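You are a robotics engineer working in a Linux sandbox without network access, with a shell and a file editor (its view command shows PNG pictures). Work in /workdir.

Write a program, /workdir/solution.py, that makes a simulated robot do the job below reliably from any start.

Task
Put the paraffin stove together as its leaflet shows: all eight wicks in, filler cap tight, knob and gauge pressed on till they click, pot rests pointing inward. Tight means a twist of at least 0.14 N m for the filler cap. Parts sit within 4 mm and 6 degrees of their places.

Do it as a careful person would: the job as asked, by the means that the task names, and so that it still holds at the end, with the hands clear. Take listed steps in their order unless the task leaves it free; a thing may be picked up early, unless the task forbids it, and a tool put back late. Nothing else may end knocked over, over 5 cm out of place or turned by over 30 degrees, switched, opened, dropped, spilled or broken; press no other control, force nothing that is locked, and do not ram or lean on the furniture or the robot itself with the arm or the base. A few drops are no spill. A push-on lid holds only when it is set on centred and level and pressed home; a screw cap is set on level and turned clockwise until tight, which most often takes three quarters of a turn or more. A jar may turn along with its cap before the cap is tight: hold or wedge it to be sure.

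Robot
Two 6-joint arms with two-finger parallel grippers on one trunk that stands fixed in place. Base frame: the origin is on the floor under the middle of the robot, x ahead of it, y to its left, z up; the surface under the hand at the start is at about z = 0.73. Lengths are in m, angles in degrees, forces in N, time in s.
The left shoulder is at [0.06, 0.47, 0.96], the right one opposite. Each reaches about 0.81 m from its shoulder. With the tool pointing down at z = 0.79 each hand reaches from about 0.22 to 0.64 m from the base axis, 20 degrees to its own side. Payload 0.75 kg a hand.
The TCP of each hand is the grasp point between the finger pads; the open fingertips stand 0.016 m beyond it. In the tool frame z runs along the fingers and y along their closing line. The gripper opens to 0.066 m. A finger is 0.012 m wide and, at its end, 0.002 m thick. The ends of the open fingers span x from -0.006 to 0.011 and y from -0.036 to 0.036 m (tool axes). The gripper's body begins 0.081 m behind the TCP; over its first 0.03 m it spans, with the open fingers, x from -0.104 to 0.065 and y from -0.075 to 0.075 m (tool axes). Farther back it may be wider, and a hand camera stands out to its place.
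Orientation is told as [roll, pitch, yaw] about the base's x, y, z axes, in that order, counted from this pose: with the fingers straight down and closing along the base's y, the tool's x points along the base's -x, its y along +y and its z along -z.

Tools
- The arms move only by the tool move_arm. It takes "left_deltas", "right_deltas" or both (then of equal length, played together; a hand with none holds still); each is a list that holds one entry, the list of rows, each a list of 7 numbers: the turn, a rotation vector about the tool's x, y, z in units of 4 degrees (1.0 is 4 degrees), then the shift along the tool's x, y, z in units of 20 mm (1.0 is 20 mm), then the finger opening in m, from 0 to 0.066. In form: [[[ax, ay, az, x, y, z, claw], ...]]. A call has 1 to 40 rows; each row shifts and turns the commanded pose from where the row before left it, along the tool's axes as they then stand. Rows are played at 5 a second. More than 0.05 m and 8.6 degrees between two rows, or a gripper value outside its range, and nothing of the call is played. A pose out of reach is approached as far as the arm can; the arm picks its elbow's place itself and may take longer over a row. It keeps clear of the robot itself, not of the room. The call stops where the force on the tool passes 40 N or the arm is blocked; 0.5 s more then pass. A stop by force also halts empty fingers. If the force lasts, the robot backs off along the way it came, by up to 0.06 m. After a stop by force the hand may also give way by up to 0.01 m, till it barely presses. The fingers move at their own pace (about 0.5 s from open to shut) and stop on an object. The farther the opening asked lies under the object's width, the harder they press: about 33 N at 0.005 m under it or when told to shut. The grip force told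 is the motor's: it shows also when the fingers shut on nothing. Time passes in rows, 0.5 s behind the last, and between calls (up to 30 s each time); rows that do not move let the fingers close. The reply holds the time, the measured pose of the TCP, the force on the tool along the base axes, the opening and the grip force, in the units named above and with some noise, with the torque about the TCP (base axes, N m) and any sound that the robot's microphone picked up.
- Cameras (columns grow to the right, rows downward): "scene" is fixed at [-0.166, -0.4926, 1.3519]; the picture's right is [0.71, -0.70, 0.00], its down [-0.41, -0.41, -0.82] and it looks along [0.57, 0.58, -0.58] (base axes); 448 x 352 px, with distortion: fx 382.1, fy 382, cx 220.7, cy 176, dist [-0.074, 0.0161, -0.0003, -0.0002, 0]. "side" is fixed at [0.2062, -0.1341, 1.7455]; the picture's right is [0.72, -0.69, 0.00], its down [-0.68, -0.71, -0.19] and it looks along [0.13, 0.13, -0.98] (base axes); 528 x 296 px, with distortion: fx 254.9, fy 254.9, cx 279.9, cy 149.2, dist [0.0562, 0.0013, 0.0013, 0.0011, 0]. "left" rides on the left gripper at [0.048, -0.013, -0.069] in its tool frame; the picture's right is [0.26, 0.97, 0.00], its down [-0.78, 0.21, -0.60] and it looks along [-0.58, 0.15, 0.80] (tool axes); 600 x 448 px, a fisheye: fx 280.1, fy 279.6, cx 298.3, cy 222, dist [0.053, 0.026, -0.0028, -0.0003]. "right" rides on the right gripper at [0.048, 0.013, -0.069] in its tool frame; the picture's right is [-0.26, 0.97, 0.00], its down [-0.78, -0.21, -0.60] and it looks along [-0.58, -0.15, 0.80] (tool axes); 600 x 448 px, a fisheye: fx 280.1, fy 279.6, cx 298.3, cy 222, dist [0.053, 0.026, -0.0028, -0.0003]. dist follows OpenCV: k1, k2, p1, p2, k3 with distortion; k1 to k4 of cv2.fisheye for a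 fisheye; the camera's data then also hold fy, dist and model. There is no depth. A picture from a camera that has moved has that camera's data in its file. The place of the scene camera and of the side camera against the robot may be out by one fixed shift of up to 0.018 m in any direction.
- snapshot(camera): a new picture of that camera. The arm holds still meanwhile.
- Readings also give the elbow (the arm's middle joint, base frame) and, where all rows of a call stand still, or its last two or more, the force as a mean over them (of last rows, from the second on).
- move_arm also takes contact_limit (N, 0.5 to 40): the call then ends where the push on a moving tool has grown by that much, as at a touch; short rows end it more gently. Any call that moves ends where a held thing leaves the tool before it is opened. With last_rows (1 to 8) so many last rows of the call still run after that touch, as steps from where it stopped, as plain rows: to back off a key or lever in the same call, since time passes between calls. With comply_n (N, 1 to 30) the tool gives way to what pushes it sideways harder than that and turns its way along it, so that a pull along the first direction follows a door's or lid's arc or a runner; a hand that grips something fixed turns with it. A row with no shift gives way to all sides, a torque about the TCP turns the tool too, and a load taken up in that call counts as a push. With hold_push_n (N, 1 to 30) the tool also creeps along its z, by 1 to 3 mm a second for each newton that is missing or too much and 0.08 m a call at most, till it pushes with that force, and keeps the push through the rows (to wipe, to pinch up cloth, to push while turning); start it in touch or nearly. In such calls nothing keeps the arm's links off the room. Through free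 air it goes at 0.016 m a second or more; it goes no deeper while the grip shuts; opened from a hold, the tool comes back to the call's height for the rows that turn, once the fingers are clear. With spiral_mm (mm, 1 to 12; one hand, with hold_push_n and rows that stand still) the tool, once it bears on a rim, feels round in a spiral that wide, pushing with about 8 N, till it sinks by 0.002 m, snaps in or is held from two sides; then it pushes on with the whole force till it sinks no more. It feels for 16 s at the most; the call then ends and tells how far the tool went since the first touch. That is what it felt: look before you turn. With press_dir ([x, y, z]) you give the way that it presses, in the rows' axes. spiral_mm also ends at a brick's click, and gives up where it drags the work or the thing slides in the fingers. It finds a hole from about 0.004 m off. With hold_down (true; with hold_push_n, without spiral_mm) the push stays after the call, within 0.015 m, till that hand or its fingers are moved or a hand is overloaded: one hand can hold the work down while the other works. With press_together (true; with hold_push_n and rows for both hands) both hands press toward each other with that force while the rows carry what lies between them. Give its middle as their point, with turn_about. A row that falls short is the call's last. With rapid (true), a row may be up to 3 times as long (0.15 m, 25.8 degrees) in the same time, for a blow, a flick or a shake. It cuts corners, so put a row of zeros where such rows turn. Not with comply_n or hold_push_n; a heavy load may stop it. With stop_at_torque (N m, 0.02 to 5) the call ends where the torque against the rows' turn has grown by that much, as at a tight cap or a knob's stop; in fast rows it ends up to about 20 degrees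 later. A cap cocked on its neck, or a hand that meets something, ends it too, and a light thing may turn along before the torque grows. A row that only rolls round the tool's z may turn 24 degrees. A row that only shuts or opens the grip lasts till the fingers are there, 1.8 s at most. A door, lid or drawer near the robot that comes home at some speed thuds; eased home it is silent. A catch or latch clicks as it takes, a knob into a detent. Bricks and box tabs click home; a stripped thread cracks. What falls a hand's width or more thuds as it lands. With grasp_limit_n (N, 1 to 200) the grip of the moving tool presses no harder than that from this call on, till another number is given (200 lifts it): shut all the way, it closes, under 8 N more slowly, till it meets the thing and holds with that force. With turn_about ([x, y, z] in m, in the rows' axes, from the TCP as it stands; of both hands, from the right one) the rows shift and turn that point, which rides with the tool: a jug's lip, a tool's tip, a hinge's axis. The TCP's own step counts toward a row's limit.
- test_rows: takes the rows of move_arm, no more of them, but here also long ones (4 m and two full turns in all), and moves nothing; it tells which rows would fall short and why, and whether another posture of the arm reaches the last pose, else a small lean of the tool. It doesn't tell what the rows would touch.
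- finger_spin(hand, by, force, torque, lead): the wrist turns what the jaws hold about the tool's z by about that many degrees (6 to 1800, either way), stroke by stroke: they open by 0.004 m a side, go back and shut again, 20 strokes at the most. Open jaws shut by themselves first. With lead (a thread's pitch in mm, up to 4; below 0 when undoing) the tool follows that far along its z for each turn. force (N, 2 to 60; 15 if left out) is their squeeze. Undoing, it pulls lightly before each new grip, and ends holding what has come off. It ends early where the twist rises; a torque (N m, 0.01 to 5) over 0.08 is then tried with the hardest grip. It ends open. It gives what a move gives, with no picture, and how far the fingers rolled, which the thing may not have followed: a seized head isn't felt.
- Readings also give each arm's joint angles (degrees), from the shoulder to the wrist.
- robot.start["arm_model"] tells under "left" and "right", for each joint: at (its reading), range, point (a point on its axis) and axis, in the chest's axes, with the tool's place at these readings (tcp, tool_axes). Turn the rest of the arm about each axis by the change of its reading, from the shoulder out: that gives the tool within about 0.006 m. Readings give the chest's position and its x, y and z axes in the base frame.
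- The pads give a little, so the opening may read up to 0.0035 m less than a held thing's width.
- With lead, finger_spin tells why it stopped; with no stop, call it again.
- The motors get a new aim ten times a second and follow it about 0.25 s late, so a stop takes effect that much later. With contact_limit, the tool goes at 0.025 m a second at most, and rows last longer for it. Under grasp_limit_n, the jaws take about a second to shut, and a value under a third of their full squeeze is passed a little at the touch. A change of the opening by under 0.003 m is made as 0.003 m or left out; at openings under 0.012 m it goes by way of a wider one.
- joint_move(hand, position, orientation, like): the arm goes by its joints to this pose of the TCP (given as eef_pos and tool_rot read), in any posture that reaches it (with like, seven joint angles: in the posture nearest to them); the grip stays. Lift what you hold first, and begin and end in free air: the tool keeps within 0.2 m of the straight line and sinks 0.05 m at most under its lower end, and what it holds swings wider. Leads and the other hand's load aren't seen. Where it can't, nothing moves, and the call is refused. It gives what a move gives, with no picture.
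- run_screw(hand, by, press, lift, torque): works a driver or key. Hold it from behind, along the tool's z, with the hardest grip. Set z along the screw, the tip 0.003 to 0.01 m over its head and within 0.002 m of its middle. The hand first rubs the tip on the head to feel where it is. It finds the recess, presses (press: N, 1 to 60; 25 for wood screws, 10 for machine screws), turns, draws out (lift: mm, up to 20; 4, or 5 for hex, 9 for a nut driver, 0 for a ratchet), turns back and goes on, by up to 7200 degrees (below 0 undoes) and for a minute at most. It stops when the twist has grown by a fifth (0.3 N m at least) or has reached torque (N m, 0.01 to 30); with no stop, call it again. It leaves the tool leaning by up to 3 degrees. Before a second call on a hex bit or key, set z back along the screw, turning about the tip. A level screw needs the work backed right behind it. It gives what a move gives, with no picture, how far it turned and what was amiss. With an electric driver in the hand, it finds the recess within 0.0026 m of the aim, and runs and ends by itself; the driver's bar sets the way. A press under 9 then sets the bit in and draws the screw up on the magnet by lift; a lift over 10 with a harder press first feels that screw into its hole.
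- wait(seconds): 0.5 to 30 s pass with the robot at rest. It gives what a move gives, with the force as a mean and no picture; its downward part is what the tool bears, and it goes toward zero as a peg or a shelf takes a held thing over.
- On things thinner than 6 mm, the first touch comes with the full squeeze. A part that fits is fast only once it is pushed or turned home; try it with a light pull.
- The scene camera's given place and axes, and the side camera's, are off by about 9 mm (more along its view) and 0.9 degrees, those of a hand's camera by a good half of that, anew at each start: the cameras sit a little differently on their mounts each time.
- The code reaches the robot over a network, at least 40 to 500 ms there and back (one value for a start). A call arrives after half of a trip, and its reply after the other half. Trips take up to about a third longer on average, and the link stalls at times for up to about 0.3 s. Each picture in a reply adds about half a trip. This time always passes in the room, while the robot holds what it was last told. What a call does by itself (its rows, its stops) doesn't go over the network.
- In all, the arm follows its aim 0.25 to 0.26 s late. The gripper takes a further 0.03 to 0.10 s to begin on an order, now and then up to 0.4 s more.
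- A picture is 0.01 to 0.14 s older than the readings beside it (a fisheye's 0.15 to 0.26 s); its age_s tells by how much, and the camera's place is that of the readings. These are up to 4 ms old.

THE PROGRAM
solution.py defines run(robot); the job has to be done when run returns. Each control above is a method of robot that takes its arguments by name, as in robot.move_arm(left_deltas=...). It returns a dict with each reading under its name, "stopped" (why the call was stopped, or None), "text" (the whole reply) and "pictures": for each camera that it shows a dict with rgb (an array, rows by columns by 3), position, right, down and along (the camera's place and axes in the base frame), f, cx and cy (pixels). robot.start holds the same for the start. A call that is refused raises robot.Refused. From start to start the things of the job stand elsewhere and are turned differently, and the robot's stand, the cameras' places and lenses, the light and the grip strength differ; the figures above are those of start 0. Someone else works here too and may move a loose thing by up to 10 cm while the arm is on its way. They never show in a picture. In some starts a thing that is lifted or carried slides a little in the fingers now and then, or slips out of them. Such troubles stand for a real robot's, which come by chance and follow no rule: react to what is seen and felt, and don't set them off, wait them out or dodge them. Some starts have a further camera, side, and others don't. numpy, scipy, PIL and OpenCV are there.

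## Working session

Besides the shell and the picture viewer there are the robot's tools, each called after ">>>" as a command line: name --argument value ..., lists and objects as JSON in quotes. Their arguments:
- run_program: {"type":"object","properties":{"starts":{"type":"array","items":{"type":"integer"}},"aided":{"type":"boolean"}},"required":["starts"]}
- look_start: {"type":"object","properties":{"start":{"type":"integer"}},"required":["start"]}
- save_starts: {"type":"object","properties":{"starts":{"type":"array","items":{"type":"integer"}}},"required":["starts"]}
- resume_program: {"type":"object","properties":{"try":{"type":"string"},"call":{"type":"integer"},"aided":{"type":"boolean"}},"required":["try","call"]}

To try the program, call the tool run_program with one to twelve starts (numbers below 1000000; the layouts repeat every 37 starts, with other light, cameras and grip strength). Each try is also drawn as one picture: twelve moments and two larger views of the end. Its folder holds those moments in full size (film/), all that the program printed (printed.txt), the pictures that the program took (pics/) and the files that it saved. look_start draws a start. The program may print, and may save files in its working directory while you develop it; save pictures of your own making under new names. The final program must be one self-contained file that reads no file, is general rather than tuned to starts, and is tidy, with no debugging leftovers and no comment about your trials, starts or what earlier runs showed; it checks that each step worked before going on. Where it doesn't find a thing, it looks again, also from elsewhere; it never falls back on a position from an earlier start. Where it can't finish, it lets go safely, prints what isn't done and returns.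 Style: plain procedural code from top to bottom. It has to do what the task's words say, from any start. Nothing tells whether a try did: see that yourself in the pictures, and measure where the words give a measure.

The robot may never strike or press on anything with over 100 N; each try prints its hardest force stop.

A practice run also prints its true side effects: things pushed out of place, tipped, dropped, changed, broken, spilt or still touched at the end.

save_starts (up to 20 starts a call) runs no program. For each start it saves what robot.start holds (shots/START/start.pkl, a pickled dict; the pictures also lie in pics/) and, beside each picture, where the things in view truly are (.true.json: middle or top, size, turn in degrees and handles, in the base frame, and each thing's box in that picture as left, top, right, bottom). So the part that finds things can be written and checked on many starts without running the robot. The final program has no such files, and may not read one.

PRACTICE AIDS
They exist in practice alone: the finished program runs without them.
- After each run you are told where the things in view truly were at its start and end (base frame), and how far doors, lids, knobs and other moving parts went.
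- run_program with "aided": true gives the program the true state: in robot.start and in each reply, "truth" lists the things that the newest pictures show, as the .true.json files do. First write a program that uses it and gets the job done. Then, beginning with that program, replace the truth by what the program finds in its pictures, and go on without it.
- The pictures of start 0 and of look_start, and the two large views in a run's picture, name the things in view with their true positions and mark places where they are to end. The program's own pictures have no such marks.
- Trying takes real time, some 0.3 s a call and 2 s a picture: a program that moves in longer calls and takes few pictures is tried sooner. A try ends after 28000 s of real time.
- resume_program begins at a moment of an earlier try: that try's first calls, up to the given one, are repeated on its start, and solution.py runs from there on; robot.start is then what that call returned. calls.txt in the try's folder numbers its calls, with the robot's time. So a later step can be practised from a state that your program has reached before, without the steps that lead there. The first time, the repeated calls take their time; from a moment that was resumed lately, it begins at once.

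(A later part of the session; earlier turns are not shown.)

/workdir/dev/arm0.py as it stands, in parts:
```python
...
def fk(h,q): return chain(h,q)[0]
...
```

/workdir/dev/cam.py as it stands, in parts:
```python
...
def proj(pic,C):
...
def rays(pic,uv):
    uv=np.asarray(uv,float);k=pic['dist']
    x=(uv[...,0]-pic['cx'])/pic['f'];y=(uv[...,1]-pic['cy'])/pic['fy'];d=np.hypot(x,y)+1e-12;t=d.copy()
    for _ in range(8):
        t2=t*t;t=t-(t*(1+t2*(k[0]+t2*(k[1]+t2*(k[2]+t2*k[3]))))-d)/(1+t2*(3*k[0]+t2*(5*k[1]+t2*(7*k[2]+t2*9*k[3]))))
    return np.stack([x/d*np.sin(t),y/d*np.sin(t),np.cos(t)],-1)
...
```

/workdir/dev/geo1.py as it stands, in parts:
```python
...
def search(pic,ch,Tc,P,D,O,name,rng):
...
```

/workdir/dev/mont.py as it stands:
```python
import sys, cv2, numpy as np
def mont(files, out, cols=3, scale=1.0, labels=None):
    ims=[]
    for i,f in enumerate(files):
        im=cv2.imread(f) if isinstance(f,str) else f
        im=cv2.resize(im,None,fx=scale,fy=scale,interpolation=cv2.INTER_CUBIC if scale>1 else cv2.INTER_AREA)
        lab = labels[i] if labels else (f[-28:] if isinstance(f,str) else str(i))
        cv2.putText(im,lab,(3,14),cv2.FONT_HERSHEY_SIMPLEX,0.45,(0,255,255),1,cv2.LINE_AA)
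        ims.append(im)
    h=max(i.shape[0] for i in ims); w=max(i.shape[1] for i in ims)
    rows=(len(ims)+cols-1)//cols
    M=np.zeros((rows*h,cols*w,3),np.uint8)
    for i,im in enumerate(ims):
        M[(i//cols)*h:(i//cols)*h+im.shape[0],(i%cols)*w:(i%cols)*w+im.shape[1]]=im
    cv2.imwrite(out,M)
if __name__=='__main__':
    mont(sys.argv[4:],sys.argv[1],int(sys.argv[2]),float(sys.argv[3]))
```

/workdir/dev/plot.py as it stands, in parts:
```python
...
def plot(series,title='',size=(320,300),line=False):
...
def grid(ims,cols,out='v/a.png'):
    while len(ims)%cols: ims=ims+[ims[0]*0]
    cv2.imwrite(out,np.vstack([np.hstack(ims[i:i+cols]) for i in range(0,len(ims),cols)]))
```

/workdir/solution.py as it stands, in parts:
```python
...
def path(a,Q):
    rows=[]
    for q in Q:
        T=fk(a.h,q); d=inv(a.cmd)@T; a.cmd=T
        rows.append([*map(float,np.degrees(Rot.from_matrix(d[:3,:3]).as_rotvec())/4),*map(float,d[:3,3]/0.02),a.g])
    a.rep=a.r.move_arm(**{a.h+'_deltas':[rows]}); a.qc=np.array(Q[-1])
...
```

>>> run_program --starts '[17,6]' --aided true

```text
start 17: the program ran to its end; ended at 203 s after 149 calls; force stops 0; side effects: none; picture: runs/010_start17/film.png
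truly, at the start (base frame, m): stove tank middle [0.464, 0.076, 0.78], turned 87.0 degrees; stove wick middle [0.398, -0.101, 0.767], turned -16.0 degrees; stove wick middle [0.433, -0.11, 0.767], turned -16.0 degrees; stove wick middle [0.388, -0.135, 0.767], turned -16.0 degrees; stove wick middle [0.423, -0.145, 0.767], turned -16.0 degrees; stove wick middle [0.379, -0.17, 0.767], turned -16.0 degrees; stove wick middle [0.413, -0.18, 0.767], turned -16.0 degrees; stove wick middle [0.369, -0.205, 0.767], turned -16.0 degrees; stove wick middle [0.404, -0.214, 0.767], turned -16.0 degrees; inner sleeve middle [0.262, 0.328, 0.767], turned -1.0 degrees; outer sleeve middle [0.412, 0.379, 0.764], turned -133.0 degrees; heat shield middle [0.611, 0.297, 0.774], turned 169.0 degrees; flame spreader middle [0.311, 0.245, 0.743], turned -13.0 degrees; pot rest middle [0.505, -0.133, 0.819], turned -75.0 degrees; pot rest middle [0.546, -0.121, 0.819], turned -75.0 degrees; pot rest middle [0.586, -0.11, 0.819], turned -75.0 degrees
truly, at the end (base frame, m): stove tank middle [0.464, 0.076, 0.78], turned 87.0 degrees; stove wick middle [0.398, -0.101, 0.767], turned -16.0 degrees; stove wick middle [0.433, -0.11, 0.767], turned -16.0 degrees; stove wick middle [0.388, -0.135, 0.767], turned -16.0 degrees; stove wick middle [0.423, -0.145, 0.767], turned -16.0 degrees; stove wick middle [0.379, -0.17, 0.767], turned -16.0 degrees; stove wick middle [0.413, -0.18, 0.767], turned -16.0 degrees; stove wick middle [0.369, -0.205, 0.767], turned -16.0 degrees; stove wick middle [0.404, -0.214, 0.767], turned -16.0 degrees; inner sleeve middle [0.262, 0.328, 0.767], turned -1.0 degrees; outer sleeve middle [0.412, 0.379, 0.764], turned -133.0 degrees; heat shield middle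 [0.611, 0.297, 0.774], turned 169.0 degrees; flame spreader middle [0.311, 0.245, 0.743], turned -13.0 degrees; pot rest middle [0.505, -0.133, 0.819], turned -75.0 degrees; pot rest middle [0.546, -0.121, 0.819], turned -75.0 degrees; pot rest middle [0.586, -0.11, 0.819], turned -75.0 degrees
0 0.0/1.0 0.2/1.0 1.6/-2.4 0.9/1.9 [ 0.08  0.02  0.34  0.   -0.36  0.18]
0 2.1/0.3 1.4/0.6 0.5/0.7 0.1/0.5 [-0.    0.07 -0.02  0.    0.05 -0.1 ]
0 2.7/-2.4 0.8/0.7 1.6/0.8 1.2/-1.3 [ 0.14 -0.06 -0.15  0.    0.12  0.23]
0 0.7/1.0 0.8/-0.2 1.8/-0.6 3.0/-2.1 [-0.25 -0.05 -0.36 -0.08 -0.   -0.32]
0 1.4/0.5 0.8/0.4 0.5/0.3 1.2/0.3 [-0.2  -0.11  0.24  0.2  -0.14 -0.04]
0 1.2/-0.4 0.7/-0.9 2.2/2.4 0.8/1.6 [ 0.13  0.03  0.29 -0.11 -0.31 -0.04]
0 2.5/-0.8 1.5/-1.2 2.5/-2.1 1.3/-0.4 [ 0.08 -0.01 -0.07  0.1  -0.12 -0.26]
[[-0.25, -1.6, -0.54, -0.29, -0.26, -0.08], [0.13, 0.63, 0.51, 0.04, 0.36, 0.15]]
1 0.5/1.1 1.0/1.6 1.3/-0.4 0.5/-0.9 [-0.04 -0.03 -0.12 -0.    0.05 -0.04]
1 1.3/-0.2 1.0/-0.4 0.2/-0.1 0.3/0.0 [-0.    0.07 -0.11  0.    0.04 -0.2 ]
1 0.6/0.1 0.1/-0.0 0.0/0.1 0.1/0.2 [ 0.01  0.03 -0.02 -0.   -0.02  0.01]
1 0.6/-0.2 0.1/-0.4 0.8/0.3 0.4/0.2 [-0.04  0.05 -0.03  0.21  0.08 -0.01]
1 2.0/-0.5 0.8/-0.4 1.0/-0.1 0.8/1.0 [ 0.01 -0.02  0.23 -0.11 -0.11  0.04]
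1 0.1/0.1 0.2/0.1 0.8/0.4 0.6/-0.6 [-0.06 -0.03 -0.07  0.    0.   -0.17]
1 0.9/0.9 0.8/0.4 0.6/0.2 0.8/0.4 [-0.03  0.06 -0.02 -0.11 -0.14  0.01]
[[-0.06, -1.44, -0.18, -0.35, -0.19, -0.21], [0.17, 0.57, 0.24, -0.13, 0.14, -0.07]]
2 1.0/1.3 0.8/-0.7 0.2/0.2 0.4/0.0 [ 0.01  0.06 -0.1  -0.1   0.04 -0.06]
2 0.4/-0.4 0.4/0.0 1.1/-0.7 0.5/0.9 [-0.01  0.07  0.06 -0.1  -0.03 -0.09]
2 1.0/1.1 0.8/-0.1 1.1/0.9 1.1/-0.2 [ 0.14  0.06 -0.12  0.    0.16 -0.26]
2 0.6/-0.5 0.3/-0.6 0.4/0.3 1.0/0.7 [ 0.01  0.05  0.06 -0.01  0.19  0.21]
2 1.1/0.7 0.4/0.6 0.4/-2.6 1.4/2.0 [ 0.17  0.2   0.06  0.01 -0.06  0.06]
2 0.7/1.4 0.7/0.7 0.8/-1.1 0.4/1.5 [-0.05  0.06  0.2   0.   -0.26  0.05]
2 0.4/1.0 0.3/-0.2 1.2/0.2 0.6/0.2 [-0.   -0.02  0.07 -0.1   0.05  0.33]
[[-0.15, -1.33, -0.16, -0.4, -0.09, -0.58], [0.11, 0.5, 0.14, 0.02, 0.12, 0.06]]

start 6: the program ran to its end; ended at 199 s after 149 calls; force stops 0; side effects: none; picture: runs/010_start6/film.png
truly, at the start (base frame, m): stove tank middle [0.505, 0.135, 0.78], turned -90.0 degrees; stove wick middle [0.355, -0.033, 0.767], turned -1.0 degrees; stove wick middle [0.391, -0.034, 0.767], turned -1.0 degrees; stove wick middle [0.354, -0.069, 0.767], turned -1.0 degrees; stove wick middle [0.39, -0.07, 0.767], turned -1.0 degrees; stove wick middle [0.353, -0.105, 0.767], turned -1.0 degrees; stove wick middle [0.389, -0.106, 0.767], turned -1.0 degrees; stove wick middle [0.352, -0.141, 0.767], turned -1.0 degrees; stove wick middle [0.388, -0.142, 0.767], turned -1.0 degrees; inner sleeve middle [0.287, 0.352, 0.767], turned 173.0 degrees; outer sleeve middle [0.388, 0.308, 0.764], turned 2.0 degrees; heat shield middle [0.573, 0.333, 0.774], turned -108.0 degrees; flame spreader middle [0.325, 0.154, 0.743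], turned 104.0 degrees; pot rest middle [0.45, -0.056, 0.819], turned -86.0 degrees; pot rest middle [0.491, -0.053, 0.819], turned -86.0 degrees; pot rest middle [0.533, -0.05, 0.819], turned -86.0 degrees
truly, at the end (base frame, m): stove tank middle [0.562, 0.132, 0.78], turned -88.0 degrees; stove wick middle [0.355, -0.033, 0.767], turned -1.0 degrees; stove wick middle [0.391, -0.034, 0.767], turned -1.0 degrees; stove wick middle [0.354, -0.069, 0.767], turned -1.0 degrees; stove wick middle [0.39, -0.07, 0.767], turned -1.0 degrees; stove wick middle [0.353, -0.105, 0.767], turned -1.0 degrees; stove wick middle [0.389, -0.106, 0.767], turned -1.0 degrees; stove wick middle [0.352, -0.141, 0.767], turned -1.0 degrees; stove wick middle [0.388, -0.142, 0.767], turned -1.0 degrees; inner sleeve middle [0.287, 0.352, 0.767], turned 173.0 degrees; outer sleeve middle [0.388, 0.308, 0.764], turned 2.0 degrees; heat shield middle [0.573, 0.333, 0.774], turned -108.0 degrees; flame spreader middle [0.325, 0.154, 0.743], turned 104.0 degrees; pot rest middle [0.45, -0.056, 0.819], turned -86.0 degrees; pot rest middle [0.491, -0.053, 0.819], turned -86.0 degrees; pot rest middle [0.533, -0.05, 0.819], turned -86.0 degrees
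0 0.9/-0.0 0.4/0.1 0.5/0.3 0.8/0.3 [-0.01  0.06 -0.06  0.21  0.19 -0.28]
0 0.4/0.4 1.0/0.5 0.5/0.4 0.4/0.6 [-0.    0.02  0.07  0.    0.   -0.  ]
0 1.0/0.6 0.7/0.8 0.8/0.7 1.2/-0.1 [-0.15  0.02 -0.04  0.    0.03 -0.05]
0 0.8/1.0 1.6/0.9 1.4/0.8 0.9/-1.3 [-0.01  0.07 -0.39  0.    0.32  0.09]
0 0.3/-1.7 0.4/-0.5 0.6/0.6 0.9/-1.0 [ 0.02 -0.01 -0.18 -0.1  -0.01  0.04]
0 2.6/-0.9 0.9/-1.6 1.2/0.4 0.7/0.6 [-0.09  0.07  0.02 -0.    0.01 -0.09]
0 0.4/0.1 1.2/0.1 1.3/-0.0 0.2/0.2 [ 0.02  0.02  0.01 -0.   -0.03 -0.08]
[[-0.14, -1.71, -0.74, -0.22, -0.32, -0.21], [0.23, 0.76, 0.56, 0.11, 0.31, 0.32]]
1 2.0/0.3 0.2/0.7 0.6/1.3 0.6/-0.2 [ 0.12  0.01 -0.04 -0.1   0.14 -0.15]
1 0.8/-0.8 1.0/0.0 0.7/-0.4 0.6/-1.0 [-0.07 -0.05 -0.11  0.    0.16 -0.27]
1 0.9/-1.3 0.3/-1.0 1.0/0.1 0.6/0.4 [-0.1   0.04 -0.    0.11 -0.14 -0.32]
1 1.0/1.5 1.1/1.2 0.8/-1.5 0.3/-0.2 [-0.    0.11 -0.21 -0.    0.2  -0.  ]
1 0.6/-0.5 1.1/0.5 0.4/-0.6 0.2/0.4 [-0.01  0.05 -0.01 -0.   -0.04 -0.11]
1 0.3/0.9 1.3/0.3 1.2/0.9 1.1/-2.2 [ 0.   -0.17 -0.16  0.02 -0.06  0.1 ]
1 1.5/0.1 0.3/-0.5 1.2/2.2 0.7/1.5 [-0.02  0.2  -0.03  0.21  0.12 -0.29]
[[-0.08, -1.44, -0.38, -0.11, -0.21, -0.23], [0.16, 0.69, 0.4, -0.11, 0.23, -0.02]]
2 0.7/0.8 0.7/0.2 0.8/0.4 0.8/-0.5 [ 0.01 -0.09  0.05 -0.11 -0.26  0.04]
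2 1.5/-0.2 0.9/-1.7 0.3/-0.5 0.7/1.7 [-0.    0.02  0.3   0.1  -0.22 -0.23]
2 1.4/1.1 0.6/-0.2 0.2/-0.4 0.3/0.0 [ 0.06  0.06 -0.09 -0.1   0.02  0.09]
2 1.0/1.0 1.1/0.9 0.4/-0.5 0.2/-0.0 [ 0.03 -0.09  0.13  0.   -0.15 -0.17]
2 0.0/0.4 0.3/0.4 0.9/0.1 0.7/0.4 [-0.07  0.01  0.06  0.    0.03 -0.08]
2 1.3/-0.4 0.2/0.7 0.1/-0.0 0.1/0.5 [ 0.   -0.03  0.14  0.   -0.22  0.1 ]
2 1.1/-0.5 0.5/0.6 0.5/0.6 0.4/0.8 [ 0.02  0.05  0.07 -0.   -0.22  0.23]
[[-0.12, -1.66, -0.34, -0.18, -0.25, -0.47], [0.2, 0.64, 0.37, 0.12, 0.09, 0.04]]
```

```bash
cd /workdir; cat > /tmp/f.py <<'E'
import sys; sys.path.insert(0,'/workdir/dev')
from arm0 import *; from plot import *
np.set_printoptions(precision=2,suppress=True,linewidth=200)
LL=[pickle.load(open(f'runs/010_start{s}/log.pkl','rb')) for s in (17,6)]
ims=[]
for j in (0,2,3,4):
    ims.append(plot([([l['qc'][j]-L[0]['qc'][j] for l in L if l['tag']==f'j{j}'],[l['q'][j]-L[0]['qc'][j] for l in L if l['tag']==f'j{j}']) for L in LL],f'j{j}',(450,350),True))
for L in LL:
  S=[l for l in L if l['tag'][:1]=='j']
  P=np.array([(fk('left',l['q'])[:3,3]-fk('left',l['qc'])[:3,3])*1000 for l in S]); Q=np.array([l['q']-l['qc'] for l in S])
  ims.append(plot([(np.arange(len(S)),P[:,k]) for k in range(3)],'xyz err',(450,350),True))
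  ims.append(plot([(np.arange(len(S)),Q[:,k]) for k in range(6)],'q err',(450,350),True))
grid(ims,4)
E
python3 /tmp/f.py
```

```text
(no output)
```

View /workdir/v/a.png

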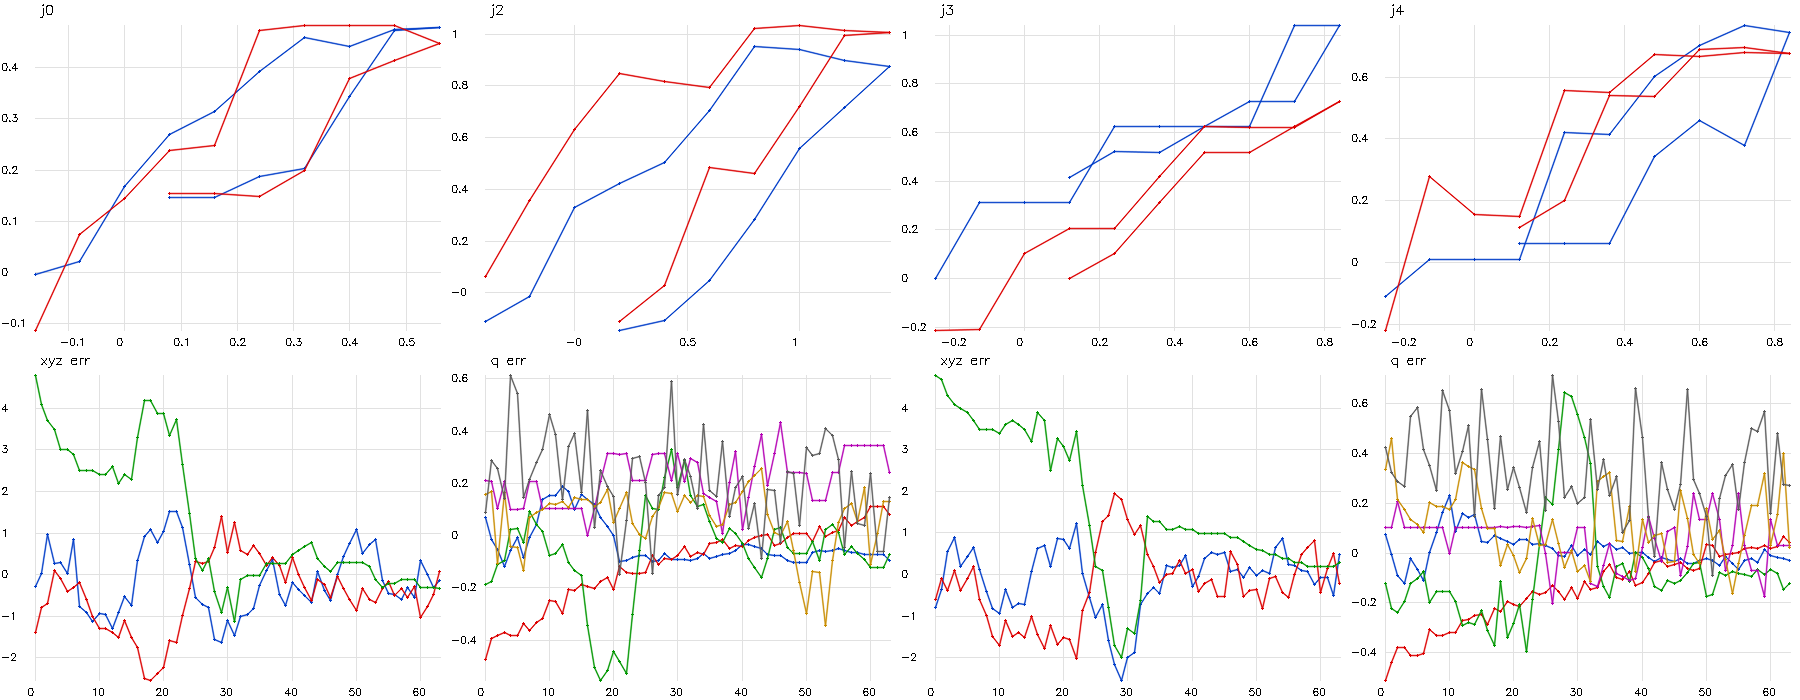

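```bash
cd /workdir; cat > dev/fing1.py <<'E'
import sys,pickle; sys.path.insert(0,'/workdir/dev')
from mont import mont
from cam import *
from geo1 import search,upd
from geo3 import mount,dT,vec
from scipy.optimize import least_squares
np.set_printoptions(precision=2,suppress=True,linewidth=200)
C=pickle.load(open('dev/geo5.pkl','rb')); V={}
for s in (17,28,4,21,24,3):
  L=[l for l in pickle.load(open(f'runs/008_start{s}/log.pkl','rb')) if l['kind']=='snap']
  for h,o in (('left',0),('right',39)):
    V[s,h]=[(L[o+i]['pic'],L[o+i]['rep'][h+'_grip_width']*1000,dict(dark=-0.5*np.log(L[o+i]['pic']['rgb'].astype('f4').sum(-1)+30),lin=-L[o+i]['pic']['rgb'].astype('f4').mean(-1)/255)) for i in (4,0,1,2)]
if __name__=='__main__':
  p=V[17,'left'][0][0]; M=C[17,'left']['M']; A=[]
  for w,sg,a,b in ((65.7,-1,(200,156.3),(25,196.3)),(65.7,1,(381.9,198.1),(528.1,298.1)),(28.1,-1,(253.8,166.3),(103,215.6)),(28.1,1,(336.3,186.3),(471.9,287.5))):
    n=M[:3,:3]@np.cross(rays(p,np.array(a)),rays(p,np.array(b))); n/=np.linalg.norm(n); A.append((n[0],n[1]*sg,n[2],n@M[:3,3]*1000-n[1]*sg*w/2))
  A=np.array(A)
  for z in (16,0,-20,-30,-40): print(z,np.linalg.lstsq(A[:,:2],A[:,3]-A[:,2]*z,rcond=None)[:2])
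E
python3 dev/fing1.py
```

```text
16 (array([7.62, 2.82]), array([0.]))
0 (array([11.27,  9.21]), array([0.01]))
-20 (array([15.82, 17.21]), array([0.02]))
-30 (array([18.1 , 21.21]), array([0.03]))
-40 (array([20.38, 25.21]), array([0.05]))
```

```bash
cd /workdir; cat > dev/fing2.py <<'E'
from fing1 import *
# each edge: two ends (x, t, z), outward direction, needs the pad face in view by this many mm
EDGE=np.array([[-1.9,0,14,-14.5,0,-50],[8.1,3.6,14,17,19.2,-25],[0,0,16.2,7,0,16.2],[12,0,-58,20,0,-58],[11.3,0,-31,15,0,-45],[8.7,0,14,17.5,0,-20],[-1.9,0,14,-14.5,0,-50]],float)[:6]
OUT=np.array([[-1,0,0],[0,1,0.4],[0,0,1],[0,0,1],[-1,0,0],[0,-1,0]],float); N=[24,20,4,6,6,16]
RANGE=[(7,99),(-99,99),(15,99),(38,99),(38,99),(-99,-1)]
def fmodel(E,w,eye):
    out=[]
    for sg in (-1,1):
        see=w/2-sg*eye[1]*1000
        for k,e in enumerate(E):
            if not RANGE[k][0]<see<RANGE[k][1]: continue
            s=np.linspace(0,1,N[k])[:,None]; m=np.array([1,sg,1]); P=(e[:3]+s*(e[3:]-e[:3])+[0,w/2,0])*m/1000
            out.append((P,(e[3:]-e[:3])*m/np.linalg.norm(e[3:]-e[:3])+0*s,OUT[k]*m+0*s,k+0*s[:,0]))
    return [np.concatenate([o[i] for o in out]) for i in range(4)]
if __name__=='__main__':
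  E=EDGE.copy(); Ms={k:C[k]['M'].copy() for k in V}; keys=list(V)
  free=[(0,0),(0,3),(0,1),(0,4),(1,0),(1,1),(1,3),(1,4),(2,2),(2,5),(3,2),(3,5),(4,0),(4,3),(5,0),(5,3)]
  for rng in (8,6,4,3,2,1.5,1.5):
    obs={k:[search(p,ch,Ms[k],*fmodel(E,w,C[k]['M'][:3,3])[:3],'lin',rng) for p,w,ch in V[k][:3]] for k in keys}
    def unpack(x):
        EE=E.copy()
        for i,f in enumerate(free): EE[f]+=x[i]
        return EE,{k:dT(x[len(free)+6*i:][:6])@Ms[k] for i,k in enumerate(keys)}
    def res(x):
        EE,MM=unpack(x); r=[]
        for k in keys:
            for (p,w,ch),(u,n,ok) in zip(V[k],obs[k]):
                r.append(((proj(p,app(inv(MM[k]),fmodel(EE,w,C[k]['M'][:3,3])[0]))-u)*n).sum(1)[ok]/0.25)
            d=vec(MM[k]@inv(C[k]['M'])); r.append(np.r_[np.degrees(d[:3])/[.1,.1,.6],d[3:]*1000/.4]*(0.2 if k==(21,'right') else 1))
        return np.concatenate(r+[x[:len(free)]/3])
    x=np.zeros(len(free)+72); r0=res(x); J=np.array([(res(1e-3*e)-r0)/1e-3 for e in np.eye(len(x))]).T
    for _ in range(10):
        r=r0+J@x; w=1/(1+(r/rng)**2); x=np.linalg.solve(J.T@(J*w[:,None]),-J.T@(w*r0))
    E,Ms=unpack(x); print(rng,np.median(np.abs(r))*0.25,len(r))
  print(E)
  for k in keys: d=vec(Ms[k]@inv(C[k]['M'])); print(k,np.degrees(d[:3]),d[3:]*1000)
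  pickle.dump((E,Ms),open('dev/fing2.pkl','wb'))
E
time python3 dev/fing2.py
```

```text
8 0.14322359931805417 3048
6 0.13850504324014445 3277
4 0.1246194902032813 3267
3 0.11229978596770392 3257
2 0.10414836873688554 3236
1.5 0.10225109166241597 3225
1.5 0.10134645665565568 3224
[[ -1.68   0.02  14.   -24.95   6.52 -50.  ]
 [  8.87   2.72  14.    16.7   19.79 -25.  ]
 [  0.     0.    16.01   7.     0.    16.04]
 [ 12.     0.   -58.37  20.     0.   -58.37]
 [ 11.25   0.   -31.    14.85   0.   -45.  ]
 [  0.26   0.    14.   -26.92   0.   -20.  ]]
(17, 'left') [-0.11  0.08 -0.14] [ 0.04  0.18 -0.29]
(17, 'right') [ 0.07  0.03 -0.21] [-0.32 -0.63  0.24]
(28, 'left') [-0.11 -0.09 -0.32] [0.11 0.36 0.04]
(28, 'right') [ 0.16 -0.03  0.5 ] [-0.19 -0.41 -0.91]
(4, 'left') [-0.15  0.07  0.54] [ 0.17  0.28 -0.18]
(4, 'right') [ 0.14  0.12 -0.02] [-0.24 -0.42  0.37]
(21, 'left') [-0.12 -0.13 -0.11] [ 0.25  0.37 -0.53]
(21, 'right') [ 0.58 -0.15  0.57] [0.11 1.06 1.13]
(24, 'left') [-0.12  0.02 -0.39] [ 0.07  0.21 -0.84]
(24, 'right') [ 0.29  0.02 -0.4 ] [-0.14  0.02  0.12]
(3, 'left') [-0.2  -0.02 -0.01] [0.14 0.   0.36]
(3, 'right') [ 0.27 -0.08  0.3 ] [ 0.06 -0.05  0.63]
real	0m6.338s
user	0m6.987s
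sys	0m0.272s
```

```bash
cd /workdir; sed -i 's/^EDGE=.*/EDGE=np.array([[-1.7,0,14,-24,6,-48],[8.9,2.7,14,16.7,19.8,-25],[0,0,16,7,0,16],[5,7,-56,14,7,-56],[6,4.5,-30,9,6,-42]],float)/; s/free=.*/free=[(0,0),(0,3),(0,1),(0,4),(1,0),(1,1),(1,3),(1,4),(2,2),(2,5),(2,1),(2,4),(3,2),(3,5),(3,1),(3,4),(4,0),(4,3),(4,1),(4,4)]/; s/for rng in (8,6,4,3,2,1.5,1.5)/for rng in (10,8,6,4,3,2,1.5,1.5)/' dev/fing2.py; cat >> dev/fing2.py <<'E'
  ims=[]
  for k in ((17,'left'),(28,'right')):
    for p,w,ch in V[k][:3]:
        im=cv2.resize((255*(p['rgb']/255.)**0.55).astype('u1')[...,::-1],None,fx=2,fy=2,interpolation=cv2.INTER_CUBIC)
        for u in proj(p,app(inv(Ms[k]),fmodel(E,w,Ms[k][:3,3])[0])): cv2.circle(im,tuple(((u+0.5)*2-0.5).round().astype(int)),2,(0,0,255),-1)
        ims.append(im[240:])
  mont(ims,'v/a.png',2,0.8)
E
python3 dev/fing2.py
```

```text
10 0.11836927690021004 3283
8 0.11432661300457572 3283
6 0.11274759660505541 3280
4 0.11046335497504896 3281
3 0.10938134948009323 3278
2 0.10548367066767142 3276
1.5 0.1036098902353338 3276
1.5 0.10209383748173274 3271
[[ -1.56  -0.02  14.   -24.25   6.33 -48.  ]
 [  8.88   2.65  14.    16.66  19.82 -25.  ]
 [  0.    -0.18  15.42   7.    -0.22  15.38]
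 [  5.     6.27 -56.28  14.     6.25 -56.28]
 [  7.8    4.76 -30.    10.07   5.96 -42.  ]]
(17, 'left') [-0.12  0.02 -0.14] [-0.02  0.21 -0.19]
(17, 'right') [ 0.13  0.06 -0.19] [-0.29 -0.63  0.1 ]
(28, 'left') [-0.15 -0.06 -0.33] [0.1  0.39 0.05]
(28, 'right') [ 0.16 -0.02  0.49] [-0.16 -0.41 -1.05]
(4, 'left') [-0.13  0.    0.56] [ 0.1   0.3  -0.01]
(4, 'right') [ 0.15  0.1  -0.03] [-0.23 -0.43  0.3 ]
(21, 'left') [-0.18 -0.12 -0.14] [ 0.22  0.38 -0.46]
(21, 'right') [ 0.62 -0.07  0.57] [0.18 1.05 0.89]
(24, 'left') [-0.14  0.02 -0.4 ] [ 0.07  0.22 -0.87]
(24, 'right') [ 0.31 -0.01 -0.39] [-0.18  0.01  0.18]
(3, 'left') [-0.25  0.04 -0.03] [ 0.18 -0.    0.23]
(3, 'right') [ 0.25 -0.04  0.26] [ 0.17 -0.04  0.28]
```

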